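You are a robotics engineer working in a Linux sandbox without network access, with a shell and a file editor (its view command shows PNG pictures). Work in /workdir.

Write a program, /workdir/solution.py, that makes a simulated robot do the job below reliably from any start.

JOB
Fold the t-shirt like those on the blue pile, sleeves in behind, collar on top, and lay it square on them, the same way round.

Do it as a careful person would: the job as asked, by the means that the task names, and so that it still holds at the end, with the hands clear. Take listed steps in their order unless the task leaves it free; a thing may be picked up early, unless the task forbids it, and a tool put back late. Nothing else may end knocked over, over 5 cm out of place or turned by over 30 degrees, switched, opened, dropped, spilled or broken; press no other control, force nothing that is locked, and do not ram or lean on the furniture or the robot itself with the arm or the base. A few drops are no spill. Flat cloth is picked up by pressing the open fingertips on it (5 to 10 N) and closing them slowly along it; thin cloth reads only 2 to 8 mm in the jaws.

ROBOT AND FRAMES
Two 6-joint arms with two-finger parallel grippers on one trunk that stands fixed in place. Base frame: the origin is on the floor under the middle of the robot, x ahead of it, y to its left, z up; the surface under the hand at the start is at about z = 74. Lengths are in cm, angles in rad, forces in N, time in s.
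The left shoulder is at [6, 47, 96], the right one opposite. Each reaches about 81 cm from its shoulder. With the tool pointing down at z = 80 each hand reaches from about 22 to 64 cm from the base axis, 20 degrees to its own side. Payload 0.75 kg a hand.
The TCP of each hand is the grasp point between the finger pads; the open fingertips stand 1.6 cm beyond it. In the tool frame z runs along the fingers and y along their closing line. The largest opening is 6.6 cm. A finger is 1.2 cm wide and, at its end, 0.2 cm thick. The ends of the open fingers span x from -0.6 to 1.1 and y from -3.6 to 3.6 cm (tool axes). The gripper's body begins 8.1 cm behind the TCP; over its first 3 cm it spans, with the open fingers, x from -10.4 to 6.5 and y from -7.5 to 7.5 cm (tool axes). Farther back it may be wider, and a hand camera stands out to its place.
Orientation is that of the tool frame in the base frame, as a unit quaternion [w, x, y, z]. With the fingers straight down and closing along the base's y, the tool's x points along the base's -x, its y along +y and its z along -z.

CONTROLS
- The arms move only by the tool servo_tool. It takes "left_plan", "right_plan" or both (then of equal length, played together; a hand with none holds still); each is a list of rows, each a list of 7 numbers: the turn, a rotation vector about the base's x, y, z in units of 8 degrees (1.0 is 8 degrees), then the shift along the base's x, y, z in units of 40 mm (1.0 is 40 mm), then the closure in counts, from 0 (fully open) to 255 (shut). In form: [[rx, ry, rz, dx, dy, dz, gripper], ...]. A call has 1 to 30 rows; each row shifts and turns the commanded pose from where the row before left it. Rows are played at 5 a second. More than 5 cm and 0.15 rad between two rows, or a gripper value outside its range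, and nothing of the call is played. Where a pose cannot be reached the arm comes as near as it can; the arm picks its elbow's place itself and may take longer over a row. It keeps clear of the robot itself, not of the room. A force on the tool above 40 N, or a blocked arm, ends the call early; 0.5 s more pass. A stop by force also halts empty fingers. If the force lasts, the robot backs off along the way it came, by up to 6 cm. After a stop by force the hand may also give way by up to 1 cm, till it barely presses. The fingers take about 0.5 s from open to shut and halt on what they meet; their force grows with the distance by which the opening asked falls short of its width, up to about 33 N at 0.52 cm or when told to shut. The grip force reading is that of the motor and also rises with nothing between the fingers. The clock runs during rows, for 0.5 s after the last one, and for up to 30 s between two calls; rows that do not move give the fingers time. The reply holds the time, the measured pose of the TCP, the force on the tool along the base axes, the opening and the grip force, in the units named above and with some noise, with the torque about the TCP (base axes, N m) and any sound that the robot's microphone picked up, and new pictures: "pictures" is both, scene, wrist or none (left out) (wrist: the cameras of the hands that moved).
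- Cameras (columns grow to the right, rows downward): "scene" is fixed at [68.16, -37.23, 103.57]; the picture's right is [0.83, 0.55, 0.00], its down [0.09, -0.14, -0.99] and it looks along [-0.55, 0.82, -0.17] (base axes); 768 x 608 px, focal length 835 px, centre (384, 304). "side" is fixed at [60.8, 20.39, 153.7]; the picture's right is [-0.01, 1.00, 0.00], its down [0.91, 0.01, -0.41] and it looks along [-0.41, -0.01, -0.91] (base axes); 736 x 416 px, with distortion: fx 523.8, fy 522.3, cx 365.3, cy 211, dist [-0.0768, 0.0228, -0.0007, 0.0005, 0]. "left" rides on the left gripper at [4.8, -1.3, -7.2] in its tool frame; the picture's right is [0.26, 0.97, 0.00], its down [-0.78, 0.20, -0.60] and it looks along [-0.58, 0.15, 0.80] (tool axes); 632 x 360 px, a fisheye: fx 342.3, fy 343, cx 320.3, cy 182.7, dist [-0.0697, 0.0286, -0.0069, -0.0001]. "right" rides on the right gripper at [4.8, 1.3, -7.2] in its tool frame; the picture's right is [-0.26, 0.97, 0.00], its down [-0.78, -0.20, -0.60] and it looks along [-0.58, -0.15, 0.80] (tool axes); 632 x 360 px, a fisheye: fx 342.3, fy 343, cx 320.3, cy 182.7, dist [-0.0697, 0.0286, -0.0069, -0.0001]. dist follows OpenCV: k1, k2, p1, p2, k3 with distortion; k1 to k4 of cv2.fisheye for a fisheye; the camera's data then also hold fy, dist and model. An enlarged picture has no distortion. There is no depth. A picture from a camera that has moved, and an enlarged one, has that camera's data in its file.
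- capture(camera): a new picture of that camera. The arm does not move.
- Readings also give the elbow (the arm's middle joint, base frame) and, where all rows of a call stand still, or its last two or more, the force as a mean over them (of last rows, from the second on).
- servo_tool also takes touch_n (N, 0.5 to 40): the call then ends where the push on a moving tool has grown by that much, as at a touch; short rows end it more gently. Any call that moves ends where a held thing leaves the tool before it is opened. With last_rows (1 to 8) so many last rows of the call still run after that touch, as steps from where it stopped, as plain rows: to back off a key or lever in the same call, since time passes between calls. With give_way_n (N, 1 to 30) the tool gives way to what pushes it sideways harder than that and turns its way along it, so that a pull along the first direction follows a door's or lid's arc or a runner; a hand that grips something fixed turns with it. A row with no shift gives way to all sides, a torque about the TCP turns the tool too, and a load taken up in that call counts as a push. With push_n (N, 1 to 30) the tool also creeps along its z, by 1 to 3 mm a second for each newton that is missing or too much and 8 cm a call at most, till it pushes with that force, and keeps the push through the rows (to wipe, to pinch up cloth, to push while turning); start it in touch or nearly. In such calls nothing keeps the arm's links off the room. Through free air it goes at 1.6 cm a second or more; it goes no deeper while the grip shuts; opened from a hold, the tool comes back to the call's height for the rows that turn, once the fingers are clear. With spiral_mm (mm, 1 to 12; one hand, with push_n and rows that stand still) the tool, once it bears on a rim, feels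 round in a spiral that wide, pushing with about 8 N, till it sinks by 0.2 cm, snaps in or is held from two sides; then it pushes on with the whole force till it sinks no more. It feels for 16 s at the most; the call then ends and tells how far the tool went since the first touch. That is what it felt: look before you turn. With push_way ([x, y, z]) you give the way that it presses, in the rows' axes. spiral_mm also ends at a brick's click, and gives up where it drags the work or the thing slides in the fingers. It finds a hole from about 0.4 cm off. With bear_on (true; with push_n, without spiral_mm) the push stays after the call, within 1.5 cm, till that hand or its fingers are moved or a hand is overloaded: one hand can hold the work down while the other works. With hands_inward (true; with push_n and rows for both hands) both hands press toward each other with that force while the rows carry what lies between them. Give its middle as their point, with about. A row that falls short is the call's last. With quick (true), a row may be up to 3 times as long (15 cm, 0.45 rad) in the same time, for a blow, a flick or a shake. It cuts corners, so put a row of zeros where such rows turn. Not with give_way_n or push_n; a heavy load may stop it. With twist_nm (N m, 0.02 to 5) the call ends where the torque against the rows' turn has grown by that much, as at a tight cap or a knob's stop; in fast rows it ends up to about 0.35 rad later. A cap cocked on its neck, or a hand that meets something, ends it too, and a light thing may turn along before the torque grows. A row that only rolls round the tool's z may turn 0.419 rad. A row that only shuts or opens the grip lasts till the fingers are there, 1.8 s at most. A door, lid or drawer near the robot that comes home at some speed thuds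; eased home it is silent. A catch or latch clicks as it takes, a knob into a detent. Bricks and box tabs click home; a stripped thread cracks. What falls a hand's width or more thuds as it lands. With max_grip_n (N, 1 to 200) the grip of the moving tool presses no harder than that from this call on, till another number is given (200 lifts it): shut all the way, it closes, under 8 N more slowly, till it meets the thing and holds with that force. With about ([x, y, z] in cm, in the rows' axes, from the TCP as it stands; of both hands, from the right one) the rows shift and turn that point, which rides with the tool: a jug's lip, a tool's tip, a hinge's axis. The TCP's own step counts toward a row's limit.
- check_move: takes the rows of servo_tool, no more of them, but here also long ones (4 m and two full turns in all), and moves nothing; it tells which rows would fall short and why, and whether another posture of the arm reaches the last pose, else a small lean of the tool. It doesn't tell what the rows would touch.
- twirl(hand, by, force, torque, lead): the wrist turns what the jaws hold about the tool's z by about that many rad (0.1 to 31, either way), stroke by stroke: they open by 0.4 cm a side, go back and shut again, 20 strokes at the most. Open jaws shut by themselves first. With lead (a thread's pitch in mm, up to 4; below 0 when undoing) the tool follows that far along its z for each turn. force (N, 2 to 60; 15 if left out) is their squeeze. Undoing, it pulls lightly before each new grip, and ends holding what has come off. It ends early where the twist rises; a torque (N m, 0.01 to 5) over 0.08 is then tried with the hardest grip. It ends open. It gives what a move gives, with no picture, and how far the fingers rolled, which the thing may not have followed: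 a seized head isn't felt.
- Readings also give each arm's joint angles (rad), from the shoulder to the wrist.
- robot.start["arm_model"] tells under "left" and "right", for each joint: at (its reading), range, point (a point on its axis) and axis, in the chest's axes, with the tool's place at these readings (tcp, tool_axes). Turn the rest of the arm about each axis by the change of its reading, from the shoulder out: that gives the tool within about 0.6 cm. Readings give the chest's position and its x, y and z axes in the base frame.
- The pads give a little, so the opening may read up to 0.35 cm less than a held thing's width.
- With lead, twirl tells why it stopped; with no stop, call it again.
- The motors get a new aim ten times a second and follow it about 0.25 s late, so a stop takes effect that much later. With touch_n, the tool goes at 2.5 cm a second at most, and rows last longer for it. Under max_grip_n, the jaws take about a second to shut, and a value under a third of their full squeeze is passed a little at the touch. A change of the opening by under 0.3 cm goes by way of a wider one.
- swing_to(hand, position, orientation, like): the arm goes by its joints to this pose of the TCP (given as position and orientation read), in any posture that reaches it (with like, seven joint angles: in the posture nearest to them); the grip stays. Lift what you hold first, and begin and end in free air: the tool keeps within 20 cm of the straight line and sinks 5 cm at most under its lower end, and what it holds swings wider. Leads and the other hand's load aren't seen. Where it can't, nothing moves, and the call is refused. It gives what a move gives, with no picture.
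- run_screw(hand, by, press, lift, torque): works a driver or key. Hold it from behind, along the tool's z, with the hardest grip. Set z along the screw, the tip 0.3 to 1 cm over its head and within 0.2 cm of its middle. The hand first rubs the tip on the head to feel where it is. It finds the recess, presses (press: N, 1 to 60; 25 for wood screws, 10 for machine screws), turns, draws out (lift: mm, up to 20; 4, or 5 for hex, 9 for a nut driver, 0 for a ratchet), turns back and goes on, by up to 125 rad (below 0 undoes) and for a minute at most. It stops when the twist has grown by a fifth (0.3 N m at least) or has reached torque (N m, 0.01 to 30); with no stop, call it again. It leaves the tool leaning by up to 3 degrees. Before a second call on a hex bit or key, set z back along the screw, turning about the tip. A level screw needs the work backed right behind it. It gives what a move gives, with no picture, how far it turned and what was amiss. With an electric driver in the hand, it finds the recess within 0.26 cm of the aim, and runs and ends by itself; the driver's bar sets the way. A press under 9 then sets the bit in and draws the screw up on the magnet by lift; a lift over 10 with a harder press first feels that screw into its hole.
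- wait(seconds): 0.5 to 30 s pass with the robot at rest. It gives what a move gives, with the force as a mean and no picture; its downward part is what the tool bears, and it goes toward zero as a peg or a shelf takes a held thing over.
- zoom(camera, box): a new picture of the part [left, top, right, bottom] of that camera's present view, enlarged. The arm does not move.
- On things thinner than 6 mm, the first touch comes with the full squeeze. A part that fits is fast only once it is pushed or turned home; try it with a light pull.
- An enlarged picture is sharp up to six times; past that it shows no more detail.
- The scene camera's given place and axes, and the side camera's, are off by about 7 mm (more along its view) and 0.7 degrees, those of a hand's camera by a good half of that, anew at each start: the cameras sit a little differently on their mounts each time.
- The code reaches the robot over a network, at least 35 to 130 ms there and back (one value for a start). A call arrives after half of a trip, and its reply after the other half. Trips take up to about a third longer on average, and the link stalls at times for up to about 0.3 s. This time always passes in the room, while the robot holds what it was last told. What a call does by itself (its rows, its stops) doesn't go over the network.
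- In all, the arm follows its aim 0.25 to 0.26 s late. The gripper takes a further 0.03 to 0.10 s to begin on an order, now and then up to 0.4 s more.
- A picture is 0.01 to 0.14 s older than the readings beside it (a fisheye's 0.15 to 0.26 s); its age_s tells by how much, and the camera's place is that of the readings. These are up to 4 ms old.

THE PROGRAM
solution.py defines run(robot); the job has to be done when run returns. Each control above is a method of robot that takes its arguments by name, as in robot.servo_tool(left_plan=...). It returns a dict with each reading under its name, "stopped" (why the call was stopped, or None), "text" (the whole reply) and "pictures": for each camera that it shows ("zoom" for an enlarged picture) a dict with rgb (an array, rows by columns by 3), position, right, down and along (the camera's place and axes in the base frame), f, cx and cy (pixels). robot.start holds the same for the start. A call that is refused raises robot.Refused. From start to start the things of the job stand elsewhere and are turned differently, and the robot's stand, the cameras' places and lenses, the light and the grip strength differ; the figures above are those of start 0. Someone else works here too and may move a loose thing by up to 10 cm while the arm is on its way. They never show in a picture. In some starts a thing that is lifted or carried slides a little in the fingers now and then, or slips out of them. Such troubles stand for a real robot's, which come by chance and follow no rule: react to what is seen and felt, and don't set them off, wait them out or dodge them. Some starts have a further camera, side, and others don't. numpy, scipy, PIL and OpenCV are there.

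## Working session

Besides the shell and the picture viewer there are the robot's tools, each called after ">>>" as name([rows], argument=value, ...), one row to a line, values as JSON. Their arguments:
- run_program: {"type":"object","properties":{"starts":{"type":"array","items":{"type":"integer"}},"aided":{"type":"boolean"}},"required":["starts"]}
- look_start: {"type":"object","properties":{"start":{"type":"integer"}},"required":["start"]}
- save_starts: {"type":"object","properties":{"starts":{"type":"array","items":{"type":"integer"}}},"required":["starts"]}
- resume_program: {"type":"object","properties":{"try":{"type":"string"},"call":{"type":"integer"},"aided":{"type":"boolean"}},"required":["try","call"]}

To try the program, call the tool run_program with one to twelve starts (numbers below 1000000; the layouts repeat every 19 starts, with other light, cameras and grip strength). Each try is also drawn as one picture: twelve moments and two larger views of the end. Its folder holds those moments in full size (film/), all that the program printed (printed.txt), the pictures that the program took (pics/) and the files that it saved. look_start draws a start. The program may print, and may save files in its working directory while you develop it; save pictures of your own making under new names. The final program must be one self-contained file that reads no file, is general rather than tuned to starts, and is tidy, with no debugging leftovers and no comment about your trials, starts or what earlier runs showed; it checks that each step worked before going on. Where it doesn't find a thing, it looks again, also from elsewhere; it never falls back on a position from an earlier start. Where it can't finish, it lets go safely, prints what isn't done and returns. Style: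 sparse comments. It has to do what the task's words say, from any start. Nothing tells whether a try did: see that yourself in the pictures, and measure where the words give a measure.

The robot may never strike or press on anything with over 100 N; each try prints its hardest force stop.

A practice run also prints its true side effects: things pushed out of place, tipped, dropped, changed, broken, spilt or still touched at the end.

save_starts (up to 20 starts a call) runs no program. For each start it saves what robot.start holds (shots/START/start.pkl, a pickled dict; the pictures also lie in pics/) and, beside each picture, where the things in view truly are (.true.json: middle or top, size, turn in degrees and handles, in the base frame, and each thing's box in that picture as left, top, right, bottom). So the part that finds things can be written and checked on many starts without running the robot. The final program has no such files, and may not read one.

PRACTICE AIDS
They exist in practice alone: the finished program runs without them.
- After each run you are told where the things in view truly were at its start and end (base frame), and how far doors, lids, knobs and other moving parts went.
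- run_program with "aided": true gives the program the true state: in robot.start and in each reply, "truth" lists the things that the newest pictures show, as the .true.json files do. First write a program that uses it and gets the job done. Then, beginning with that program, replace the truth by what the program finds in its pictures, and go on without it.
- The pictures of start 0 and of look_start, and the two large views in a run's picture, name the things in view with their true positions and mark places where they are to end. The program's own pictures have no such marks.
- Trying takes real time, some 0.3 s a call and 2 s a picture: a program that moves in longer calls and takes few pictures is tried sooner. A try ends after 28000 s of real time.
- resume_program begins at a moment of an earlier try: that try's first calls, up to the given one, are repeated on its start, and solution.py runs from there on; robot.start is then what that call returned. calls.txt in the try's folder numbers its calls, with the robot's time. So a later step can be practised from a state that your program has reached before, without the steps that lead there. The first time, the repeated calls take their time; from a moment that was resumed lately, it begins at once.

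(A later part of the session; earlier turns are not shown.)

```bash
cd /workdir; cat src/d_hands.py src/e_job.py
```

```text
class Hands:
    """Pinches cloth, carries it and lets it go."""

    PLY = 0.08

    def __init__(self, rig):
        self.rig = rig

    def beside(self, hand, by=0j, up=0.0, opening=None):
        return self.rig.arm[hand].eased(shifted(self.rig.goal[hand], by, up, opening))

    def nudge(self, hands, by=0j, up=0.0, opening=None, **options):
        self.rig.move({h: self.beside(h, by, up, opening) for h in hands}, **options)

    def above(self, hand, q, height):
        at = flat(q) - min(height / 4, 4) * unit(flat(q) - self.rig.arm[hand].foot) * (q[0] > 33)
        return self.rig.arm[hand].leaning(at, height, q[3], q[6], least=0.7 * abs(flat(q[4:])))

    def approach(self, poses, gap):
        self.rig.go({h: self.above(h, q, 24) for h, q in poses.items()}, step=7)
        self.rig.go({h: [self.rig.arm[h].eased(shifted(q, up=up)) for up in (gap + 2, gap)] for h, q in poses.items()})

    def settle(self, poses):
        """Moves to the poses, allowing for how far the hands now trail their commands."""
        lag = {h: np.r_[self.rig.read(h)[:3] - self.rig.goal[h][:3], 0, 0, 0, 0] for h in poses}
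        self.rig.move({h: q - lag[h] for h, q in poses.items()}, step=2)

    def press(self, poses, force):
        self.approach(poses, 3.5)
        idle = {h: self.rig.force(h)[2] for h in poses}
        self.settle({h: shifted(q, up=-force / 14) for h, q in poses.items()})
        for _ in range(3):
            lack = {h: force - self.rig.force(h)[2] + idle[h] for h in poses}
            deeper = {h: shifted(self.rig.goal[h], up=-min(n / 9, 0.8)) for h, n in lack.items() if n > 0.3 * force + 0.5}
            if not deeper:
                break
            self.rig.move(deeper)

    def on_cloth(self, hand, at, yaw, opening, height=0.2):
        q = self.rig.arm[hand].level(at, height, yaw, opening)
        return shifted(q, up=0.9 * np.sin(np.radians(abs(flat(q[4:])))))

    def shut(self, hands):
        self.nudge(hands, up=-0.1, opening=0, least=5, pause=1)

    def plies(self, hand):
        return self.rig.read(hand)[6] / self.PLY

    def pinch(self, poses, force, plies):
        self.press(poses, force)
        self.shut(poses)
        for _ in range(2):
            thin = [h for h in poses if self.plies(h) < plies]
            if thin:
                self.rig.move({h: [shifted(self.rig.goal[h], up=up, opening=poses[h][6] + 0.6) for up in (2, -0.5)]
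                               for h in thin}, least=2)
                self.shut(thin)
        return all(self.plies(h) >= plies / 2 for h in poses)

    def rise(self, hands, by=0j):
        self.rig.move({h: [self.beside(h, by, 4), self.above(h, shifted(self.rig.goal[h], by), 22)] for h in hands})

    def bar(self, hold, middle, heading, height):
        """Both hands' commands for a station, which is drawn in a little if an arm falls short of it."""
        for _ in range(8):
            poses = []
            try:
                for hand, side in zip(HANDS, (0.5, -0.5)):
                    arm = self.rig.arm[hand]
                    poses.append(arm.leaning(middle + side * hold.span * way(heading), height,
                                             heading + hold.twist[hand], least=min(height / 2, 18)))
                return poses
            except Trouble:
                middle += unit(arm.foot - middle)
        raise Trouble("a place that is needed lies out of reach")

    def carry(self, hold, stations, **options):
        """Both hands go through the stations (middle, heading from right to left, height) as if joined by a bar."""
        path = []
        for station in np.array(stations, complex):
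            count = int(np.linalg.norm(np.abs(station - hold.station) * [1, 0.3, 1]) / 12) + 2
            path += [self.bar(hold, s[0], *s[1:].real) for s in np.linspace(hold.station, station, count)[1:]]
            hold.station = station
        self.rig.go(dict(zip(HANDS, zip(*path))), **options)
        if min(map(self.plies, HANDS)) < 0.6:
            raise Trouble("the shirt slipped out of a hand")


class Hold:
    """How the two hands stand to each other while they hold the shirt taut."""

    def __init__(self, rig, stretch):
        left, right = (flat(rig.read(h)) for h in HANDS)
        self.span = abs(left - right) + stretch
        self.station = np.array([(left + right) / 2, angle(left - right), 0.5])
        self.twist = {h: rig.goal[h][3] - angle(left - right) for h in HANDS}


class Job:
    NEAR = 29.5
    PARK, PARK_UP = 34.4 + 27.9j, way(-23)
    DOCK, DOCK_UP = 46.1 - 23.4j, way(23)

    def __init__(self, robot):
        self.rig = Rig(robot)
        self.eye, self.hands = Eye(self.rig), Hands(self.rig)

    def open_corner(self, shirt):
        corner, along, home = shirt.turned_corner(1j)
        arm, kind = self.rig.arm["left"], V["unflop"]
        if kind == "direct":
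            at, yaw = corner + along * (9 - 1.3j), angle(along) - 90
        elif kind == "edge":
            at, yaw = corner + along * (5 - 1.3j), angle(along) - 90
        else:
            at, yaw = corner + along * (2.2 - 2j), angle(along) - 45
        q = self.hands.on_cloth("left", at, yaw, 4.0, 0.3)
        self.hands.press({"left": q}, 3)
        self.hands.shut(["left"])
        if self.hands.plies("left") < 1:
            raise Trouble("the hem corner was not caught")
        inset = (at - corner) / along
        end = home + shirt.up * complex(-inset.imag, -inset.real)
        if kind == "direct":
            self.rig.go({"left": [arm.leaning(at + (end - at) * s, z, yaw + t) for s, z, t in ((0.15, 9, 0), (0.6, 17, 0), (0.8, 17, 90))]})
            return end
        if kind == "hem":
            arc = [(at + shirt.up * (-5 + 1j), 12), (at + shirt.up * (-15 + 2j), 22), (end + shirt.up * (-1 - 9j), 20),
                   (end + shirt.up * (-1 - 1j), 11), (end + shirt.up * (-1 + 2.5j), 2)]
        else:
            end += 2 * unit(end - at)
            arc = [(at + (end - at) * (1 - np.cos(a)) / 2, 2 + 0.6 * abs(end - at) * np.sin(a)) for a in np.linspace(0, np.pi, 6)[1:]]
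        self.rig.go({"left": [arm.leaning(c, z, yaw) for c, z in arc]})
        self.hands.nudge(["left"], up=0.1, opening=4, least=2)
        self.hands.rise(["left"], 2 * unit(end - at))

    def fold_sides(self, shirt, held=None):
        line = 1j * (self.pile.width / 2 + V["line"])
        across = angle(1j * shirt.up)
        places = {"left": shirt.at(shirt.rim(line, -1) + V["hem_in"]), "right": shirt.at(shirt.rim(line, 1) - V["sh_in"])}
        poses = {"left": self.hands.on_cloth("left", places["left"], across - 90, V["bite"]),
                 "right": self.hands.on_cloth("right", places["right"], across + V["ryaw"], V["bite"])}
        if held is not None or V["wipe"]:
            if not self.hands.pinch({"right": poses.pop("right")}, 7, 3):
                raise Trouble("the shoulder was not caught")
        if V["wipe"]:
            q = self.hands.on_cloth("left", places["left"] + 12 * shirt.up, across - 90, 5)
            self.hands.press({"left": q}, 2)
            self.hands.nudge(["left"], -17 * shirt.up, step=3)
            self.hands.nudge(["left"], up=5)
        if held is None and not self.hands.pinch(poses, 7, 3):
            raise Trouble("the shirt was not caught")
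        hold = Hold(self.rig, V["stretch"])
        if held is not None:
            hold.span = abs(held - places["right"]) - 0.5
            hold.station[2] = 8
        hold.twist["right"] = V["rtwist"] if V["rtwist"] is not None else hold.twist["right"]
        collar = max(-24, self.pile.cells.imag.max() + 4)
        y = 1j * (collar + shirt.extent(1) - shirt.own(places["right"]).real + hold.span / 2)
        near, far, low = self.NEAR, self.NEAR + self.pile.width + V["far"], self.pile.width + V["low"]
        self.hands.carry(hold, [(hold.station[0].real - 3 + 1j * hold.station[0].imag, 90, 16), (54 + y, 90, 52)], pause=2)
        self.hands.carry(hold, [(near - V["over"] + y, 90, low)], step=4)
        self.hands.carry(hold, [(near + 1 + y, 90, low), (far - 3 + y, 90, 4.5), (far + y, 90, 0.8)], step=3.5)
        self.hands.nudge(HANDS, 1, 0.2, opening=V["bite"], least=3)
        self.hands.rise(HANDS, 0.5)

    def lay(self, hold, fold, up, base):
        """Hangs the shirt from its fold and draws it down, so that the fold ends at that place."""
        heading, drop = angle(1j * up), self.pile.length - 2
        self.hands.carry(hold, [(fold + drop * up, heading, base + drop + 3)], pause=2)
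        self.hands.carry(hold, [(fold + (drop - 4) * up, heading, base + drop - 3), (fold + 3 * up, heading, base + 5),
                                (fold, heading, base + 1.0)], step=3.5)
        self.hands.nudge(HANDS, -up, 0.2, opening=4, least=3)
        self.hands.rise(HANDS, -0.5 * up)

    def fold_across(self, strip):
        line = strip.extent(1) - self.pile.length - V["xline"]
        across = angle(1j * strip.up)
        poses = {h: self.hands.on_cloth(h, strip.at(strip.rim(line, side) - V["x_in"] * side), across, V["xbite"], 0.4)
                 for h, side in zip(HANDS, (1j, -1j))}
        if not self.hands.pinch(poses, V["xforce"], 6):
            raise Trouble("the shirt was not caught")
        hold = Hold(self.rig, 0.8)
        middle, heading, _ = hold.station
        self.hands.carry(hold, [(middle, heading, 20), (middle + 3, 15, 39), (54 + 13j, 67, 40)])
        self.lay(hold, self.PARK, self.PARK_UP, 0)

    def look_at_pile(self, near, high=2.5):
        self.eye.survey()
        return self.eye.garment(near, 0.7, high).squared(0)

    def stroke(self, pile, middle, up):
        """One push at the foot of the pile, placed so that it turns as it slides."""
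        shift, turn = middle - pile.origin, angle(up / pile.up)
        push = unit(shift) * way(-turn / 2) / pile.up
        inward = max((1, 1j, -1, -1j), key=lambda side: dot(side, push))
        depth, breadth = (pile.width, pile.length) if inward.imag else (pile.length - 3, pile.width)
        lever = (pile.length * pile.width / 6.4) * np.radians(turn) / abs(shift)
        slant = push / inward
        offset = np.clip(-(lever + depth / 2 * slant.imag) / slant.real, 6 - breadth / 2, breadth / 2 - 8 * abs(inward.imag))
        touch = pile.rim(1j * inward * offset, -inward) - 0.8 * inward
        arm = self.rig.arm["right"]

        def at(share, back=0.0):
            facing = pile.up * way(turn * share)
            place = pile.origin + shift * share + facing * (touch - back * inward)
            return arm.leaning(place, 1.0, angle(facing) + 90 * abs(inward.imag), OPEN, -facing * inward, least=-9)

        self.hands.approach({"right": at(0, 2.5)}, 3)
        self.hands.settle({"right": at(0, 2.5)})
        self.rig.go({"right": [at(s) for s in np.linspace(0, 1, 5)] + [at(1, 2.5)]}, step=2)
        self.hands.rise(["right"])

    def slide(self, pile, middle, up, slack, high=2.5):
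        for _ in range(4):
            if abs(pile.origin - middle) < slack and abs(angle(up / pile.up)) < 3 * slack:
                break
            self.stroke(pile, middle, up)
            pile = self.look_at_pile(middle, high)
        return pile

    def stack(self, packet, pile):
        across = angle(1j * packet.up)
        spots = [packet.rim(side * (packet.width / 2 - V["t_in"]), -1) + V["t_deep"] for side in (1j, -1j)]
        poses = {h: self.hands.on_cloth(h, packet.at(spot), yaw, V["tbite"], 0.3)
                 for h, spot, yaw in zip(HANDS, spots, (across - 180, across))}
        if not self.hands.pinch(poses, V["tforce"], 6):
            raise Trouble("the shirt was not caught")
        hold = Hold(self.rig, 0.8)
        middle, heading, _ = hold.station
        self.hands.carry(hold, [(middle + 8 * packet.up, heading, 16), (middle + 24 * packet.up, heading, 38), (62, 90, 42)])
        self.lay(hold, pile.at(packet.own(middle)), pile.up, 4)

    def work(self):
        self.eye.learn()
        shirt = self.eye.garment()
        self.pile = self.eye.garment(self.rig.arm["right"].foot + 40, 0.7, 2.5).squared(0)
        held = self.open_corner(shirt)
        if held is None:
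            self.eye.survey()
            shirt = self.eye.garment()
        self.fold_sides(shirt, held)
        self.eye.survey()
        self.fold_across(self.eye.garment().squared())
        pile = self.slide(self.look_at_pile(self.pile.origin), self.DOCK, self.DOCK_UP, 2.5)
        self.stack(self.eye.garment(self.PARK + 17 * self.PARK_UP, 0.5, 1.2).squared(), pile)
        self.slide(self.look_at_pile(pile.origin, 4.5), self.pile.origin, self.pile.up, 2, 4.5)


def run(robot):
    try:
        Job(robot).work()
    except (Trouble, robot.Refused) as trouble:
        print("Not done:", trouble)
```

```bash
cd /workdir; cat dev/var.py dev/rec.py dev/build.sh dev/maps.py dev/sheet.py dev/logs.py
```

```text
V=dict(unflop='arc',wipe=0,line=0.5,hem_in=3,sh_in=3,bite=4,ryaw=90,rtwist=None,stretch=1.2,far=-1.5,low=-2.5,over=2,xline=0.5,x_in=3,xbite=4.5,xforce=9,t_in=3,t_deep=1.2,tbite=5,tforce=6)
VARIANTS={
18:dict(),
16:dict(unflop='hem',ryaw=0),
13:dict(unflop='edge',t_deep=2.8,tbite=4.5),
7:dict(unflop='direct'),
1:dict(unflop='hem',wipe=1,x_in=4),
8:dict(unflop='edge',bite=3,sh_in=2.3,hem_in=2,rtwist=0),
5:dict(unflop='arc',wipe=1,bite=3,sh_in=2.3,hem_in=2),
17:dict(unflop='hem',low=-1,t_deep=2.8,tbite=4.5),
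12:dict(unflop='edge',wipe=1,stretch=2.5,x_in=4,t_in=4),
2:dict(unflop='direct',ryaw=0,low=-1),
3:dict(unflop='arc',wipe=1,low=-4),
0:dict(unflop='hem',stretch=2.5,xbite=3.5),
}


import pickle, time, sys, traceback
NECKS=np.array([42.9-10.5j,51.8-16.8j,48.6-15.9j,54.6-17.9j,40.9-12.8j,43.3-18.3j,49.1-20j,41-17.5j,50.3-17.4j,42.7-13.8j,43.9-19.3j,42.2-16.3j,41.3-16j,46.6-16.3j,45-15.7j,50.6-16.9j,48.5-16.4j,41.5-15j,48.5-14j])
np.set_printoptions(precision=1,suppress=True,linewidth=200)
def say(*a):
    with open('out.txt','a') as f: print(*a,file=f)
def where():
    n=[f.name for f in traceback.extract_stack()]; n=n[n.index('work')+1:] if 'work' in n else n[-8:]
    return '.'.join(k for k in n if k not in('move','go','servo_tool','capture','where','nudge','keep','visit','<listcomp>','garment2','squared2'))
class Rec:
    def __init__(s,r):
        s.r=r; s.start=s.last=r.start; s.Refused=r.Refused; s.n=0; s.t0=time.time(); s.seen={}; s.truth(r.start); s.k=0
    def truth(s,o):
        for t in o.get('truth') or []:
            if 'shirt' not in t['name']: continue
            key='T' if 'work' in t['name'] else 'P%d'%(t['centre'][2]>76); v={k:x for k,x in t.items() if k not in('name','box','size','foot_top_z')}
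            if s.seen.get(key)!=v: say('   ',key,' '.join(f'{k}={x}' for k,x in v.items()).replace(', ',','))
            s.seen[key]=v
    def keep(s,o,tag):
        s.truth(o)
        for c,p in (o.get('pictures') or {}).items():
            p=dict(p); p['jpg']=cv2.imencode('.jpg',p.pop('rgb')[:,:,::-1],[1,95])[1]
            with open('log.pkl','ab') as f: pickle.dump(dict(tag=tag,n=s.n,cam=c,pic=p,truth=o.get('truth'),goal={h:q.copy() for h,q in s.rig.goal.items()},errors={h:a.errors for h,a in s.rig.arm.items()},read={k:v for k,v in s.last.items() if k not in('pictures','text')}),f)
    def capture(s,camera):
        o=s.r.capture(camera=camera); s.n+=1; s.keep(o,where()); return o
    def servo_tool(s,**kw):
        o=s.last=s.r.servo_tool(**kw); s.n+=1; return o
    def __getattr__(s,k): return getattr(s.r,k)
_move=Rig.move
def move(self,paths,**kw):
    s=self.robot; s.rig=self; ok=_move(self,paths,**kw); o=self.reply; tag=where(); quiet=('survey' in tag or 'learn' in tag)
    for h in paths:
        q=self.read(h); g=self.goal[h]
        if not quiet or not ok: say(f"{s.n} {tag} t={o['clock']:.0f}/{time.time()-s.t0:.0f} {h[0]} p={q[:3]-[0,0,74]} yaw={q[3]:.0f} ln={np.hypot(*q[4:6]):.0f} err={q[:3]-g[:3]} F={np.round(self.force(h))} op={q[6]}")
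    if not ok: say('   STOP',o['stopped'],[l for l in o['text'].split('\n') if 'reach' in l or 'short' in l])
    if not quiet and V.get('pics',1):
        cams=[h for h in paths if self.read(h)[2]<82 and 'approach' not in tag]
        if 'carry' in tag or tag.endswith('open_corner'): cams+=['scene','side']
        for c in cams:
            try: s.capture(c)
            except s.Refused: pass
    return ok
Rig.move=move
_g=Eye.garment; _sq=Garment.squared
def garment2(self,*a,**k):
    s=self.rig.robot
    if getattr(s,'views',None) is not self.views:
        s.views=self.views; s.k+=1; m=Map(self.views,a[2] if len(a)>2 and a[2]>3 else 1.0)
        cv2.imwrite('map%d.jpg'%s.k,np.clip(m.rgb[::-1,::-1,::-1]*1.3,0,255).astype(np.uint8),[1,93]); say('MAP',s.k,where())
        if s.k==1: say('errors',*[a.errors[:6] for a in self.rig.arm.values()])
    return _g(self,*a,**k)
def squared2(self,*a):
    _sq(self,*a); say('   box',where(),np.round(self.origin,1),'ang %.1f  %.1f x %.1f'%(angle(self.up),self.length,self.width),'skew %.1f'%self.skew,'emblem',np.round(self.own(self.emblem),1)); return self
Eye.garment=garment2; Garment.squared=squared2
_ti=Trouble.__init__
def _t(self,*a):
    _ti(self,*a); w=where()
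    if 'level' not in w or w.endswith('level._t'): say('   TROUBLE',w,a)
Trouble.__init__=_t
_run=run
def run(robot):
    t=[t for t in robot.start.get('truth') or [] if 'work' in t['name']]
    k=int(np.argmin(abs(NECKS-flat(t[0]['neck'])))) if t else -1
    V.update(VARIANTS.get(k,{})); say('layout',k,VARIANTS.get(k),'wall',time.time()%10000)
    _run(Rec(robot))
cd /workdir; cat src/a_core.py src/b_eye.py src/c_shape.py src/d_hands.py src/e_job.py > solution.py
[ "$1" = final ] || cat dev/var.py dev/rec.py $1 >> solution.py
import sys,cv2,glob,numpy as np,os
# usage: run starts maps cols [scale] [crop x0,x1,y0,y1]
run=int(sys.argv[1]); cols=int(sys.argv[4]); sc=float(sys.argv[5]) if len(sys.argv)>5 else .7; ims=[]
x0,x1,y0,y1=map(int,sys.argv[6].split(',')) if len(sys.argv)>6 else (16,84,-40,60)
S=sys.argv[2].split(',') if sys.argv[2]!='all' else sorted([d.split('start')[1] for d in glob.glob('runs/%03d_*'%run)],key=int)
for s in S:
    for k in sys.argv[3].split(','):
        fs=sorted(glob.glob('runs/%03d_*start%s/map*.jpg'%(run,s)),key=lambda f:int(f.split('map')[1][:-4]))
        k=int(k)
        if k>len(fs) or not fs: continue
        f=fs[k-1 if k>0 else k]
        im=cv2.imread(f)[(90-x1)*5:(90-x0)*5,(66-y1)*5:(66-y0)*5]; im=cv2.resize(im,None,fx=sc,fy=sc,interpolation=cv2.INTER_AREA if sc<1 else cv2.INTER_CUBIC); cv2.putText(im,f'{s}:{os.path.basename(f)[3:-4]}',(4,14),0,.5,(0,0,255),1); ims.append(im)
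while len(ims)%cols: ims.append(ims[0]*0)
cv2.imwrite('pics/o.png',np.vstack([np.hstack(ims[i:i+cols]) for i in range(0,len(ims),cols)]))
import sys,cv2,numpy as np
sys.path.insert(0,'dev')
from logs import load
# usage: runs(comma) tag:cam,... cols width out
cols=int(sys.argv[3]); w=int(sys.argv[4]); ims=[]
for run in sys.argv[1].split(','):
    L=load(run)
    for tc in sys.argv[2].split(','):
        t,c=tc.split(':'); es=[e for e in L if e['cam']==c and t in(e['tag'],'*')]
        for e in es or [None]:
            if e is None: ims.append(np.zeros((int(w*.6),w,3),np.uint8)); continue
            im=e['pic']['rgb'][:,:,::-1]
            if e['cam'] in('left','right'): im=im[::-1,::-1]
            im=cv2.resize(np.clip(im*1.25,0,255).astype(np.uint8),(w,int(w*.6)),interpolation=cv2.INTER_AREA)
            cv2.putText(im,run+' '+e['tag'],(4,14),0,.5,(0,255,255),1); ims.append(im)
while len(ims)%cols: ims.append(ims[0]*0)
cv2.imwrite(sys.argv[5] if len(sys.argv)>5 else 'pics/o.png',np.vstack([np.hstack(ims[i:i+cols]) for i in range(0,len(ims),cols)]))
import pickle,cv2,numpy as np
def load(run):
    a,b=run.split('_',1); out=[]
    import glob
    d=glob.glob('/workdir/runs/%03d_*start%s'%(int(a),b))+glob.glob('/workdir/runs/%03d_*start%s_*'%(int(a),b))
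    with open(d[0]+'/log.pkl','rb') as f:
        while True:
            try: e=pickle.load(f)
            except EOFError: break
            if 'pic' in e: e['pic']['rgb']=np.ascontiguousarray(cv2.imdecode(e['pic'].pop('jpg'),1)[:,:,::-1])
            out.append(e)
    return out
```

```bash
cd /workdir; ls runs; cat runs/010_*start0/out.txt | cut -c1-220 | head -150; python dev/maps.py 10 0 1,2,3,4,5,6 3 0.8 16,84,-66,60
```

```text
002_start1
003_start16
004_start18
004_start7
005_start1
005_start13
005_start15
005_start16
005_start17
005_start18
005_start2
005_start3
005_start5
005_start6
005_start7
005_start8
006_start1
007_start0
007_start18
007_start3
007_start7
008_start1
008_start8
009_start0
009_start13
009_start16
009_start18
009_start3
009_start5
009_start7
010_start0
010_start1
010_start12
010_start13
010_start16
010_start17
010_start18
010_start2
010_start3
010_start5
010_start7
010_start8
layout 0 {'unflop': 'hem', 'stretch': 2.5, 'xbite': 3.5} wall 539.0749454498291
    T centre=[47.1,19.2,74.7] corners=[[69.7,30.2,76.5],[30.1,48.2,74.3],[28.6,-6.8,75.3],[65.3,-8.3,74.6]] top_z=77.8 own_corners=[[48.1,29.9,76.7],[31.4,47.8,74.2],[40.4,10.3,77.1],[58.8,-0.5,76.2]] lies_open=0.67 neck
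    P1 centre=[46.0,-41.9,76.9] yaw=-103.0 tilt=0
    P0 centre=[46.1,-42.4,74.9] yaw=-106.0 tilt=0
MAP 1 
errors [-0.5 -0.1 -0.1  1.6 -0.1  1.6] [-0.  -0.1 -0.1 -0.2 -0.1  1.2]
   box  (45.3-42j) ang -13.2  35.7 x 27.2 skew -1.4 emblem (-5.2-0j)
25 open_corner.press.approach t=24/60 l p=[46.7 32.9 24.1] yaw=57 ln=2 err=[ 0.2 -0.1 -0.7] F=[ 6. -2.  1.] op=4.0
26 open_corner.press.approach t=26/61 l p=[50.3 31.7  5. ] yaw=54 ln=1 err=[0.  0.  0.4] F=[ 1. -0.  2.] op=4.0
27 open_corner.press.settle t=27/66 l p=[50.2 31.7  0.7] yaw=54 ln=1 err=[-0.1  0.1  0.3] F=[ 2. -1.  2.] op=4.0
    T centre=[47.1,19.2,74.7] corners=[[69.7,30.2,76.5],[30.1,48.2,74.3],[28.6,-6.8,75.3],[65.3,-8.3,74.6]] top_z=77.8 own_corners=[[48.3,30.6,76.1],[31.4,47.8,74.2],[40.4,10.3,77.1],[58.8,-0.5,76.2]] lies_open=0.67 neck
29 open_corner.press t=28/74 l p=[50.2 31.7  0.5] yaw=54 ln=1 err=[-0.1  0.1  0.3] F=[ 1. -0.  4.] op=4.0
    T centre=[47.1,19.2,74.7] corners=[[69.7,30.2,76.5],[30.1,48.2,74.3],[28.6,-6.8,75.3],[65.3,-8.3,74.6]] top_z=77.8 own_corners=[[48.7,30.9,76.0],[31.4,47.8,74.2],[40.4,10.3,77.1],[58.8,-0.5,76.2]] lies_open=0.67 neck
31 open_corner.shut t=31/105 l p=[50.2 31.7  0.4] yaw=54 ln=1 err=[-0.1  0.1  0.4] F=[-3.  1.  7.] op=0.35
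    T centre=[47.0,19.2,74.7] corners=[[69.8,29.4,75.9],[30.1,48.2,74.3],[28.6,-6.8,75.3],[65.3,-8.1,74.7]] top_z=77.9 own_corners=[[49.1,30.6,76.4],[31.4,47.8,74.2],[40.4,10.3,77.1],[58.9,-0.3,76.2]] lies_open=0.67 neck
33 open_corner t=35/185 l p=[73.4 50.3  2.2] yaw=53 ln=22 err=[-0.7  0.1 -0.7] F=[-12.  -0.   1.] op=0.35
    T centre=[49.8,24.4,74.8] corners=[[74.8,50.9,76.8],[33.7,52.4,74.4],[31.6,-3.1,75.4],[66.5,-1.1,74.4]] top_z=78.1 own_corners=[[71.7,48.8,77.7],[34.9,51.9,74.2],[42.1,14.9,77.1],[59.7,6.2,75.9]] lies_open=0.67 neck=
    T centre=[49.8,24.4,74.8] corners=[[74.8,50.9,76.7],[33.7,52.4,74.4],[31.6,-3.1,75.4],[66.5,-1.1,74.4]] top_z=78.1 own_corners=[[71.7,48.8,77.6],[34.9,51.9,74.2],[42.1,14.9,77.1],[59.7,6.2,75.9]] lies_open=0.67 neck=
37 open_corner t=41/340 l p=[73.6 50.3  2.2] yaw=53 ln=23 err=[-0.4  0.1 -0.8] F=[ 1. -0.  0.] op=4.05
    T centre=[49.8,24.4,74.8] corners=[[73.0,54.9,74.9],[33.7,52.4,74.4],[31.6,-3.1,75.4],[66.5,-1.1,74.4]] top_z=77.8 own_corners=[[71.5,50.7,77.8],[34.9,51.9,74.2],[42.1,14.9,77.1],[59.7,6.2,75.9]] lies_open=0.68 neck=
41 open_corner.rise t=43/385 l p=[71.4 51.  20.3] yaw=56 ln=26 err=[-0.2 -0.3 -2.6] F=[ 1.  1. -2.] op=4.05
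    T centre=[49.8,24.4,74.8] corners=[[74.0,54.6,75.2],[33.7,52.4,74.4],[31.6,-3.1,75.4],[66.5,-1.1,74.4]] top_z=77.8 own_corners=[[71.4,51.8,77.5],[34.9,51.9,74.2],[42.1,14.9,77.1],[59.7,6.2,75.9]] lies_open=0.68 neck=
MAP 2 
54 fold_sides.pinch.press.approach t=55/430 l p=[58.5 52.4 24.4] yaw=-87 ln=2 err=[-0.1 -0.  -0.4] F=[-9. -2. -3.] op=4.0
54 fold_sides.pinch.press.approach t=55/430 r p=[57.3 -4.5 24. ] yaw=60 ln=31 err=[-0.2 -0.3 -0.1] F=[-9. -7. -2.] op=4.0
55 fold_sides.pinch.press.approach t=57/433 l p=[62.3 52.8  4.5] yaw=-89 ln=2 err=[-0.3  0.1  0. ] F=[-3.  0.  2.] op=4.0
55 fold_sides.pinch.press.approach t=57/433 r p=[59.9 -2.   4.5] yaw=59 ln=41 err=[-0.5 -0.6  0.1] F=[-4. -3.  2.] op=4.0
56 fold_sides.pinch.press.settle t=58/441 l p=[62.5 52.7  0.4] yaw=-89 ln=2 err=[-0.4  0.  -0.1] F=[-4. -0.  2.] op=4.0
56 fold_sides.pinch.press.settle t=58/441 r p=[60.7 -1.5  0.7] yaw=59 ln=41 err=[-0.2 -0.7  0.3] F=[-8. -4.  5.] op=4.0
    T centre=[49.8,24.5,74.8] corners=[[74.0,54.6,75.1],[33.7,52.4,74.4],[31.6,-3.1,75.5],[67.6,-0.1,74.6]] top_z=77.8 own_corners=[[71.4,51.9,77.5],[34.9,51.9,74.2],[42.1,14.9,77.1],[59.8,6.2,75.9]] lies_open=0.68 neck=
59 fold_sides.pinch.press t=59/465 l p=[62.7 52.7  0.2] yaw=-89 ln=2 err=[-0.2  0.   0.4] F=[-4. -0.  8.] op=4.0
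59 fold_sides.pinch.press t=59/465 r p=[60.8 -1.4  0.7] yaw=59 ln=41 err=[-0.1 -0.6  0.7] F=[-8. -6.  8.] op=4.0
    T centre=[49.8,24.5,74.8] corners=[[74.0,54.6,75.1],[33.7,52.4,74.4],[31.6,-3.1,75.5],[67.7,-0.1,74.6]] top_z=77.8 own_corners=[[71.5,51.9,77.5],[35.0,51.9,74.2],[42.1,14.9,77.1],[59.9,6.2,75.8]] lies_open=0.68 neck=
62 fold_sides.pinch.shut t=61/498 l p=[62.8 52.7  0.2] yaw=-90 ln=1 err=[-0.1  0.   0.5] F=[-8. -2.  8.] op=0.32
62 fold_sides.pinch.shut t=61/498 r p=[60.8 -0.7  0.7] yaw=59 ln=44 err=[-0.1  0.1  0.9] F=[5. 3. 7.] op=0.27
    T centre=[50.2,24.5,74.7] corners=[[72.2,56.6,74.8],[34.8,53.2,74.4],[32.7,-3.4,75.3],[67.1,-0.1,74.7]] top_z=77.8 own_corners=[[69.7,53.9,77.1],[36.0,52.6,74.2],[42.9,14.5,77.0],[60.4,6.3,76.1]] lies_open=0.66 neck=
65 fold_sides.carry t=66/557 l p=[54.7 41.  51.7] yaw=-86 ln=37 err=[ 0.9 -0.2 -1.2] F=[ 4. -0.  2.] op=0.3
65 fold_sides.carry t=66/557 r p=[ 54.8 -14.4  50.7] yaw=62 ln=51 err=[ 0.6  0.5 -1.5] F=[5. 4. 3.] op=0.27
    T centre=[54.9,11.3,106.4] corners=[[52.4,-19.9,103.3],[58.4,45.1,112.3],[52.1,48.0,97.6],[51.1,-19.0,119.1]] top_z=126.8 own_corners=[[57.8,45.2,111.2],[52.5,48.3,96.4],[51.7,-2.9,75.8],[60.5,-10.2,105.0]] lies_open
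    T centre=[54.9,11.3,106.4] corners=[[52.2,-19.9,103.3],[58.3,45.0,112.3],[52.1,48.0,97.6],[51.1,-19.0,119.1]] top_z=126.8 own_corners=[[57.7,45.1,111.2],[52.5,48.3,96.4],[51.8,-2.9,75.8],[60.7,-10.2,105.1]] lies_open
68 fold_sides.carry t=69/601 l p=[27.8 41.1 25.8] yaw=-85 ln=12 err=[ 0.2 -0.1  0.4] F=[ 4. -0.  1.] op=0.3
68 fold_sides.carry t=69/601 r p=[ 27.6 -15.   25. ] yaw=62 ln=10 err=[-0.  -0.2  0.1] F=[3. 5. 1.] op=0.27
    T centre=[30.2,10.8,83.5] corners=[[49.8,-4.5,74.3],[33.1,47.6,74.2],[26.4,46.6,80.6],[24.1,-19.8,95.4]] top_z=101.2 own_corners=[[30.7,45.1,85.0],[30.5,46.7,74.2],[50.7,-3.5,74.2],[31.0,-11.0,77.4]] lies_open=0.31 n
    T centre=[30.4,10.8,83.5] corners=[[49.8,-4.5,74.3],[33.1,47.6,74.2],[26.5,46.6,80.6],[24.2,-19.8,95.3]] top_z=101.2 own_corners=[[31.0,45.0,85.0],[30.5,46.7,74.2],[50.7,-3.5,74.2],[32.0,-10.7,77.5]] lies_open=0.31 n
71 fold_sides.carry t=73/637 l p=[54.7 41.   1.3] yaw=-84 ln=1 err=[-0.7 -0.1 -0.3] F=[-6.  0.  1.] op=0.3
71 fold_sides.carry t=73/637 r p=[ 54.8 -14.9   1.2] yaw=62 ln=1 err=[-0.6 -0.   0.2] F=[-10.  -6.   4.] op=0.27
    T centre=[42.1,10.6,74.9] corners=[[55.8,-16.0,74.1],[54.9,44.5,74.2],[31.7,47.2,74.2],[30.0,-18.9,74.9]] top_z=77.4 own_corners=[[41.6,45.1,74.1],[33.7,46.4,74.1],[52.4,-3.7,74.2],[35.8,-11.0,74.9]] lies_open=0.45 n
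    T centre=[42.1,10.6,74.9] corners=[[55.8,-16.0,74.1],[54.9,44.5,74.1],[31.7,47.2,74.2],[30.0,-18.9,74.9]] top_z=77.4 own_corners=[[41.6,45.1,74.1],[33.7,46.4,74.1],[52.4,-3.7,74.2],[35.8,-11.0,74.9]] lies_open=0.45 n
76 fold_sides t=74/658 l p=[55.8 41.2  1.5] yaw=-84 ln=1 err=[-0.6  0.  -0.3] F=[-2.  1.  1.] op=3.97
76 fold_sides t=74/658 r p=[ 55.8 -15.2   1.3] yaw=62 ln=1 err=[-0.6 -0.3  0.1] F=[-10.  -6.   2.] op=4.02
    T centre=[42.0,10.6,74.8] corners=[[55.8,-15.8,74.1],[55.8,44.1,75.1],[31.6,47.2,74.2],[29.6,-18.8,74.6]] top_z=77.5 own_corners=[[41.7,45.1,74.2],[33.7,46.4,74.1],[52.4,-3.7,74.2],[35.7,-11.0,74.9]] lies_open=0.46 n
79 fold_sides.rise t=76/671 l p=[52.8 41.5 20.8] yaw=-82 ln=2 err=[-0.3 -0.2 -1.9] F=[ 0.  1. -3.] op=3.97
79 fold_sides.rise t=76/671 r p=[ 53.3 -17.2  20.8] yaw=63 ln=0 err=[-0.3  0.  -1.4] F=[ 1.  0. -3.] op=4.02
MAP 3 
   box  (41.2+13.1j) ang -90.8  67.2 x 22.6 skew 7.4 emblem (11.6-0.3j)
92 fold_across.pinch.press.approach t=89/693 l p=[46.3 18.  24.9] yaw=5 ln=2 err=[0.2 0.1 0.2] F=[1. 1. 2.] op=3.46
92 fold_across.pinch.press.approach t=89/693 r p=[31.2 11.6 24.3] yaw=51 ln=25 err=[-0.5 -0.3  0.1] F=[-4. -8. -2.] op=3.48
93 fold_across.pinch.press.approach t=91/695 l p=[49.2 15.8  4.5] yaw=3 ln=1 err=[-0.1  0.3 -0.2] F=[-0.  1.  2.] op=3.46
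93 fold_across.pinch.press.approach t=91/695 r p=[32.7 15.2  4.9] yaw=50 ln=29 err=[-0.3 -0.5  0.4] F=[-0.  0.  2.] op=3.48
94 fold_across.pinch.press.settle t=92/702 l p=[49.3 15.7  0.7] yaw=3 ln=1 err=[-0.2  0.5 -0. ] F=[-2.  2.  3.] op=3.46
94 fold_across.pinch.press.settle t=92/702 r p=[32.9 15.8  0.6] yaw=50 ln=29 err=[-0.4 -0.3  0.7] F=[ -4. -11.   7.] op=3.48
    T centre=[41.9,10.8,74.8] corners=[[55.4,-16.0,74.1],[55.9,44.1,74.9],[31.6,47.2,74.2],[29.0,-18.1,74.7]] top_z=77.5 own_corners=[[41.7,45.1,74.2],[33.7,46.4,74.1],[52.3,-3.7,74.2],[35.4,-10.5,74.8]] lies_open=0.45 n
97 fold_across.pinch.press t=93/722 l p=[49.5 15.6  0.5] yaw=3 ln=1 err=[-0.   0.4  0.6] F=[-4.  3. 10.] op=3.46
97 fold_across.pinch.press t=93/722 r p=[33.  16.   0.6] yaw=50 ln=29 err=[-0.3 -0.2  1.2] F=[-4. -9. 10.] op=3.48
    T centre=[41.9,10.8,74.8] corners=[[55.3,-16.0,74.1],[56.0,44.1,74.9],[31.6,47.2,74.2],[28.9,-17.9,74.7]] top_z=77.5 own_corners=[[41.7,45.1,74.2],[33.7,46.4,74.1],[52.3,-3.7,74.2],[35.3,-10.4,74.8]] lies_open=0.45 n
100 fold_across.pinch.shut t=95/753 l p=[49.8 15.7  0.5] yaw=2 ln=1 err=[0.3 0.5 0.7] F=[-3.  3. 12.] op=0.59
100 fold_across.pinch.shut t=95/753 r p=[33.3 16.4  0.6] yaw=50 ln=32 err=[-0.   0.2  1.3] F=[-1.  1. 10.] op=0.57
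    T centre=[41.8,11.1,74.8] corners=[[56.4,43.0,74.5],[31.8,47.1,74.3],[28.4,-17.0,74.7],[54.6,-15.7,74.1]] top_z=77.4 own_corners=[[41.8,44.4,74.2],[33.9,46.3,74.1],[52.1,-3.3,74.2],[35.0,-9.6,74.7]] lies_open=0.45 ne
103 fold_across.carry t=100/798 l p=[57.7 20.9 39.1] yaw=73 ln=31 err=[ 0.5 -0.1 -1.7] F=[ 8. -5.  4.] op=0.19
103 fold_across.carry t=100/798 r p=[51.3  5.  38.5] yaw=120 ln=54 err=[ 0.5  0.1 -1.6] F=[7. 7. 3.] op=0.27
    T centre=[55.8,11.1,94.3] corners=[[64.5,26.1,80.1],[52.6,25.8,84.9],[50.1,-3.6,100.8],[60.1,-6.0,82.5]] top_z=114.1 own_corners=[[57.2,23.0,80.1],[48.4,7.5,79.4],[52.0,2.8,82.4],[56.4,18.2,78.6]] lies_open=0.12 neck
    T centre=[55.8,11.2,94.3] corners=[[65.0,25.9,80.1],[52.9,26.0,84.9],[48.7,-1.9,100.2],[59.6,-5.8,82.3]] top_z=114.1 own_corners=[[57.5,23.0,80.2],[48.6,8.0,79.4],[51.6,3.0,82.4],[56.7,18.3,78.6]] lies_open=0.12 neck
106 fold_across.lay.carry t=102/815 l p=[69.  22.7 36.7] yaw=74 ln=47 err=[ 0.2 -0.1 -1. ] F=[-6.  2. -3.] op=0.19
106 fold_across.lay.carry t=102/815 r p=[62.4  6.5 36.2] yaw=120 ln=78 err=[ 0.2 -0.1 -0.7] F=[-8. -8. -3.] op=0.27
    T centre=[65.4,13.5,91.9] corners=[[75.1,28.0,77.6],[62.8,28.2,82.8],[59.1,-1.7,81.0],[65.9,-3.5,79.5]] top_z=111.4 own_corners=[[66.4,26.0,78.0],[56.1,12.2,78.1],[59.3,6.2,80.4],[65.3,22.5,76.3]] lies_open=0.12 neck
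    T centre=[65.3,13.5,91.9] corners=[[74.6,28.0,77.5],[62.5,28.2,82.9],[59.1,-1.8,81.0],[65.9,-3.6,79.5]] top_z=111.4 own_corners=[[66.1,25.8,78.0],[55.9,12.1,78.2],[59.4,6.3,80.4],[65.2,22.3,76.3]] lies_open=0.11 neck
109 fold_across.lay.carry t=106/849 l p=[38.2 35.9  2. ] yaw=75 ln=1 err=[0.1 0.1 0.4] F=[ 0. -0.  2.] op=0.19
109 fold_across.lay.carry t=106/849 r p=[31.5 19.1  1.5] yaw=120 ln=35 err=[ 0.2 -0.7  0.4] F=[1. 1. 2.] op=0.24
    T centre=[50.4,20.4,75.8] corners=[[71.4,32.0,75.4],[38.3,37.5,75.9],[33.1,13.3,74.9],[59.7,1.6,77.8]] top_z=79.2 own_corners=[[64.0,28.9,74.3],[55.0,14.4,74.2],[53.0,9.6,74.1],[65.2,23.6,74.1]] lies_open=0.32 neck=[
114 fold_across.lay t=108/864 l p=[36.7 36.4  1.5] yaw=75 ln=1 err=[-0.4  0.2 -0.4] F=[ 5. -2. -3.] op=4.02
114 fold_across.lay t=108/864 r p=[30.6 19.3  1.1] yaw=120 ln=35 err=[ 0.3 -0.9 -0.3] F=[ -2. -10.   2.] op=4.02
    T centre=[50.6,20.4,75.7] corners=[[71.5,31.9,75.2],[37.8,37.5,75.1],[30.8,17.5,74.6],[59.8,1.6,77.5]] top_z=79.2 own_corners=[[64.0,28.9,74.3],[55.0,14.4,74.2],[53.0,9.6,74.1],[65.2,23.6,74.1]] lies_open=0.32 neck=[
117 fold_across.lay.rise t=110/876 l p=[32.4 37.9 22.2] yaw=78 ln=2 err=[-0.5  0.2 -0.5] F=[ 1.  0. -3.] op=4.02
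117 fold_across.lay.rise t=110/876 r p=[29.9 19.9 19.6] yaw=121 ln=39 err=[-0.2 -0.4 -2.6] F=[-0.  0. -2.] op=4.02
    T centre=[50.6,20.3,75.8] corners=[[71.5,31.9,75.2],[37.7,37.3,75.7],[30.7,17.4,74.6],[59.8,1.6,77.5]] top_z=79.2 own_corners=[[64.0,28.9,74.3],[55.0,14.4,74.2],[53.0,9.6,74.1],[65.2,23.6,74.1]] lies_open=0.33 neck=[
MAP 4 look_at_pile
   box look_at_pile (45.2-42j) ang -13.2  35.7 x 27.2 skew -1.2 emblem (-5.2-0.1j)
130 slide.stroke.approach t=124/894 r p=[ 40.7 -58.7  25.1] yaw=79 ln=6 err=[-0.1 -0.2  0.9] F=[2. 0. 2.] op=6.43
131 slide.stroke.approach t=126/895 r p=[ 44.1 -59.6   5. ] yaw=78 ln=9 err=[-0.5  0.1  0.8] F=[-2.  2.  1.] op=6.43
132 slide.stroke.settle t=127/895 r p=[ 44.5 -59.7   1.1] yaw=78 ln=9 err=[-0.7  0.   0.7] F=[-3.  1.  2.] op=6.43
134 slide.stroke t=131/903 r p=[ 55.4 -37.6   2.2] yaw=115 ln=10 err=[-0.6  0.5  1. ] F=[-12.   0.  12.] op=6.51
    P0 centre=[48.2,-30.5,74.9] yaw=-75.0 tilt=0
    P1 centre=[46.8,-25.3,76.9] yaw=-66.0 tilt=0
136 slide.stroke.rise t=133/905 r p=[ 52.  -39.2  21.3] yaw=115 ln=3 err=[-0.2 -0.2 -0.9] F=[-0. -0. -3.] op=6.59
MAP 5 slide.look_at_pile
   box slide.look_at_pile (46.3-28j) ang 23.9  37.7 x 31.7 skew -5.6 emblem (-4.4+2.3j)
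149 slide.stroke.approach t=147/923 r p=[ 43.4 -47.8  25.2] yaw=116 ln=5 err=[-0.1 -0.2  1.1] F=[ 1. -0.  3.] op=6.59
150 slide.stroke.approach t=149/925 r p=[ 46.7 -47.7   4.8] yaw=115 ln=10 err=[-0.8 -0.2  0.7] F=[-4.  0.  2.] op=6.59
151 slide.stroke.settle t=150/926 r p=[ 47.4 -47.6   1.2] yaw=115 ln=10 err=[-0.8 -0.3  0.7] F=[-5. -1.  2.] op=6.59
153 slide.stroke t=152/929 r p=[ 46.2 -43.1   1.6] yaw=114 ln=10 err=[-0.7 -0.2  0.4] F=[-3. -1.  1.] op=6.59
    P0 centre=[47.3,-25.9,74.9] yaw=-78.0 tilt=0
    P1 centre=[46.1,-21.0,76.9] yaw=-69.0 tilt=0
155 slide.stroke.rise t=154/932 r p=[ 42.7 -43.7  21.8] yaw=115 ln=4 err=[-0.3 -0.3 -0.3] F=[ 1. -1. -3.] op=6.59
MAP 6 slide.look_at_pile
   box slide.look_at_pile (45.4-23.7j) ang 21.6  37.7 x 31.6 skew -5.2 emblem (-4.3+2.1j)
   box  (50.1+20.7j) ang -17.9  36.8 x 31.1 skew 9.9 emblem (-4.2+0.1j)
168 stack.pinch.press.approach t=168/951 l p=[35.9 38.6 24.5] yaw=-102 ln=2 err=[ 0.   0.2 -0.2] F=[ 5. -2.  1.] op=5.02
168 stack.pinch.press.approach t=168/951 r p=[32.5  8.4 23.9] yaw=75 ln=19 err=[-0.4 -0.2 -0.2] F=[-5. -9. -3.] op=5.0
169 stack.pinch.press.approach t=170/953 l p=[39.7 37.4  4.9] yaw=-104 ln=1 err=[0.  0.1 0.4] F=[ 1. -0.  2.] op=5.02
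169 stack.pinch.press.approach t=170/953 r p=[34.  12.1  4.4] yaw=74 ln=20 err=[-0.4 -0.3  0.2] F=[-1. -3.  1.] op=5.0
170 stack.pinch.press.settle t=171/957 l p=[39.8 37.4  0.5] yaw=-104 ln=1 err=[0.1 0.3 0.3] F=[-0. -1.  4.] op=5.02
170 stack.pinch.press.settle t=171/957 r p=[34.3 12.3  0.5] yaw=74 ln=20 err=[-0.6 -0.5  0.3] F=[-5. -9.  5.] op=5.0
    T centre=[50.6,20.4,75.7] corners=[[71.5,32.0,75.2],[38.3,37.5,75.5],[30.7,17.3,74.7],[59.8,1.6,77.5]] top_z=79.0 own_corners=[[64.0,28.9,74.3],[55.0,14.4,74.2],[53.0,9.6,74.1],[65.2,23.6,74.1]] lies_open=0.32 neck=[
173 stack.pinch.press t=172/966 l p=[39.9 37.4  0.3] yaw=-104 ln=1 err=[0.2 0.2 0.6] F=[-1.  1. 12.] op=4.97
    T centre=[50.6,20.4,75.7] corners=[[71.5,32.0,75.2],[38.5,37.4,75.5],[30.7,17.3,74.7],[59.8,1.6,77.5]] top_z=79.0 own_corners=[[64.0,28.9,74.3],[55.0,14.4,74.2],[53.0,9.6,74.1],[65.2,23.6,74.1]] lies_open=0.32 neck=[
175 stack.pinch.shut t=180/1014 l p=[40.  37.3  0.3] yaw=-104 ln=1 err=[0.4 0.1 0.7] F=[-2.  0. 13.] op=0.32
175 stack.pinch.shut t=180/1014 r p=[34.8 12.3  0.5] yaw=74 ln=20 err=[-0.1 -0.5  0.4] F=[-0. -1.  4.] op=0.24
    T centre=[50.0,20.8,75.7] corners=[[70.2,33.2,75.5],[38.2,37.1,74.2],[30.5,16.6,74.6],[60.1,2.4,77.5]] top_z=79.0 own_corners=[[63.1,29.7,74.3],[54.9,14.5,74.2],[52.9,9.7,74.1],[64.5,24.5,74.1]] lies_open=0.32 neck=[
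178 stack.pinch t=182/1029 l p=[40.1 37.2  0.2] yaw=-104 ln=1 err=[0.4 0.  1.1] F=[-8.  2. 24.] op=5.48
178 stack.pinch t=182/1029 r p=[34.4 12.5  0.4] yaw=74 ln=20 err=[-0.5 -0.3  0.8] F=[0. 1. 4.] op=5.64
    T centre=[50.3,20.7,75.7] corners=[[70.5,33.1,75.2],[38.9,37.0,75.6],[30.7,16.7,74.8],[60.1,2.3,77.5]] top_z=79.0 own_corners=[[63.2,29.7,74.3],[54.9,14.5,74.2],[52.9,9.7,74.1],[64.5,24.5,74.1]] lies_open=0.32 neck=[
181 stack.pinch.shut t=189/1076 l p=[40.8 37.   0.3] yaw=-104 ln=3 err=[ 1.2 -0.2  1.3] F=[ 2.  0. 21.] op=0.27
181 stack.pinch.shut t=189/1076 r p=[35.  12.4  0.4] yaw=74 ln=21 err=[ 0.1 -0.4  0.9] F=[-1. -5.  5.] op=0.32
    T centre=[50.1,20.7,75.7] corners=[[70.4,33.1,75.3],[38.6,36.7,74.3],[30.6,16.5,74.7],[60.1,2.3,77.5]] top_z=79.0 own_corners=[[63.2,29.7,74.3],[54.9,14.5,74.2],[52.9,9.7,74.1],[64.5,24.5,74.1]] lies_open=0.32 neck=[
184 stack.pinch t=191/1089 l p=[40.4 37.1  0.2] yaw=-104 ln=2 err=[ 0.8 -0.   1.7] F=[-8.  3. 31.] op=5.51
184 stack.pinch t=191/1089 r p=[34.4 12.8  0.3] yaw=74 ln=21 err=[-0.4 -0.   1.4] F=[ -4. -10.  11.] op=5.64
    T centre=[50.4,20.7,75.7] corners=[[70.6,33.0,75.2],[40.7,36.2,75.3],[30.4,17.9,75.1],[57.9,1.4,76.5]] top_z=79.0 own_corners=[[63.3,29.6,74.3],[54.9,14.5,74.2],[52.9,9.7,74.1],[64.5,24.5,74.1]] lies_open=0.31 neck=[
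    T centre=[50.4,20.7,75.7] corners=[[70.6,33.0,75.2],[40.7,36.1,75.3],[30.4,17.9,75.1],[57.9,1.4,76.5]] top_z=79.0 own_corners=[[63.3,29.6,74.3],[54.9,14.5,74.2],[52.9,9.7,74.1],[64.5,24.5,74.1]] lies_open=0.31 neck=[
187 stack.pinch.shut t=198/1142 l p=[41.3 36.8  0.2] yaw=-104 ln=4 err=[ 1.7 -0.3  1.8] F=[ 1. -0. 27.] op=0.46
187 stack.pinch.shut t=198/1142 r p=[35.3 12.6  0.3] yaw=73 ln=21 err=[ 0.4 -0.2  1.5] F=[ 1.  0. 10.] op=0.35
    T centre=[50.3,20.7,75.7] corners=[[70.6,33.0,75.2],[41.5,37.2,74.0],[30.3,17.9,75.0],[59.0,1.8,77.0]] top_z=79.0 own_corners=[[63.3,29.6,74.3],[54.9,14.5,74.2],[52.9,9.7,74.1],[64.5,24.5,74.1]] lies_open=0.31 neck=[
190 stack.carry t=203/1179 l p=[61.8 13.  42. ] yaw=-89 ln=50 err=[-0.1 -0.  -0.9] F=[-6.  4. -4.] op=0.3
190 stack.carry t=203/1179 r p=[ 62.8 -12.9  39.9] yaw=88 ln=47 err=[ 0.6  0.2 -2.2] F=[ 2.  2. -1.] op=0.32
    T centre=[63.3,0.7,97.6] corners=[[65.6,-19.4,92.8],[69.5,19.6,86.1],[61.2,18.9,89.3],[61.2,-17.9,86.4]] top_z=117.3 own_corners=[[58.7,13.7,86.6],[60.5,-16.8,86.5],[63.9,-17.4,89.4],[62.3,11.3,84.4]] lies_open=0.13 
    T centre=[63.1,1.1,97.6] corners=[[69.7,20.4,86.5],[60.8,19.8,89.6],[61.6,-17.3,92.9],[66.1,-18.3,92.5]] top_z=117.4 own_corners=[[58.5,14.8,86.7],[60.6,-15.8,86.4],[64.2,-16.3,89.2],[62.0,12.5,84.4]] lies_open=0.12 
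193 stack.lay.carry t=205/1209 l p=[60.4 -3.4 40.1] yaw=-66 ln=70 err=[0. 0. 0.] F=[-6.  6. -3.] op=0.0
193 stack.lay.carry t=205/1209 r p=[ 70.2 -27.7  39.6] yaw=110 ln=50 err=[0. 0. 0.] F=[6. 2. 0.] op=0.32
   STOP stopped in row 8 (left hand): the held thing left the tool; the commanded pose is now the measured one []
    T centre=[69.3,-21.8,87.8] corners=[[80.3,-34.4,85.1],[66.6,-0.9,74.9],[61.4,-2.6,75.2],[58.7,-27.9,83.8]] top_z=114.4 own_corners=[[62.1,-10.4,74.4],[68.2,-33.0,86.4],[73.7,-35.1,89.8],[66.5,-8.2,74.1]] lies_open=0.
    T centre=[69.3,-21.9,87.8] corners=[[80.5,-34.1,85.0],[66.6,-0.9,74.9],[61.4,-2.6,75.2],[58.8,-27.9,83.8]] top_z=114.4 own_corners=[[62.1,-10.4,74.4],[68.2,-33.8,86.6],[73.9,-35.5,89.9],[66.5,-8.2,74.1]] lies_open=0.
   TROUBLE stack.lay.carry._t ('a move was cut short: stopped in row 8 (left hand): the held thing left the tool; the commanded pose is now the measured one',)
```

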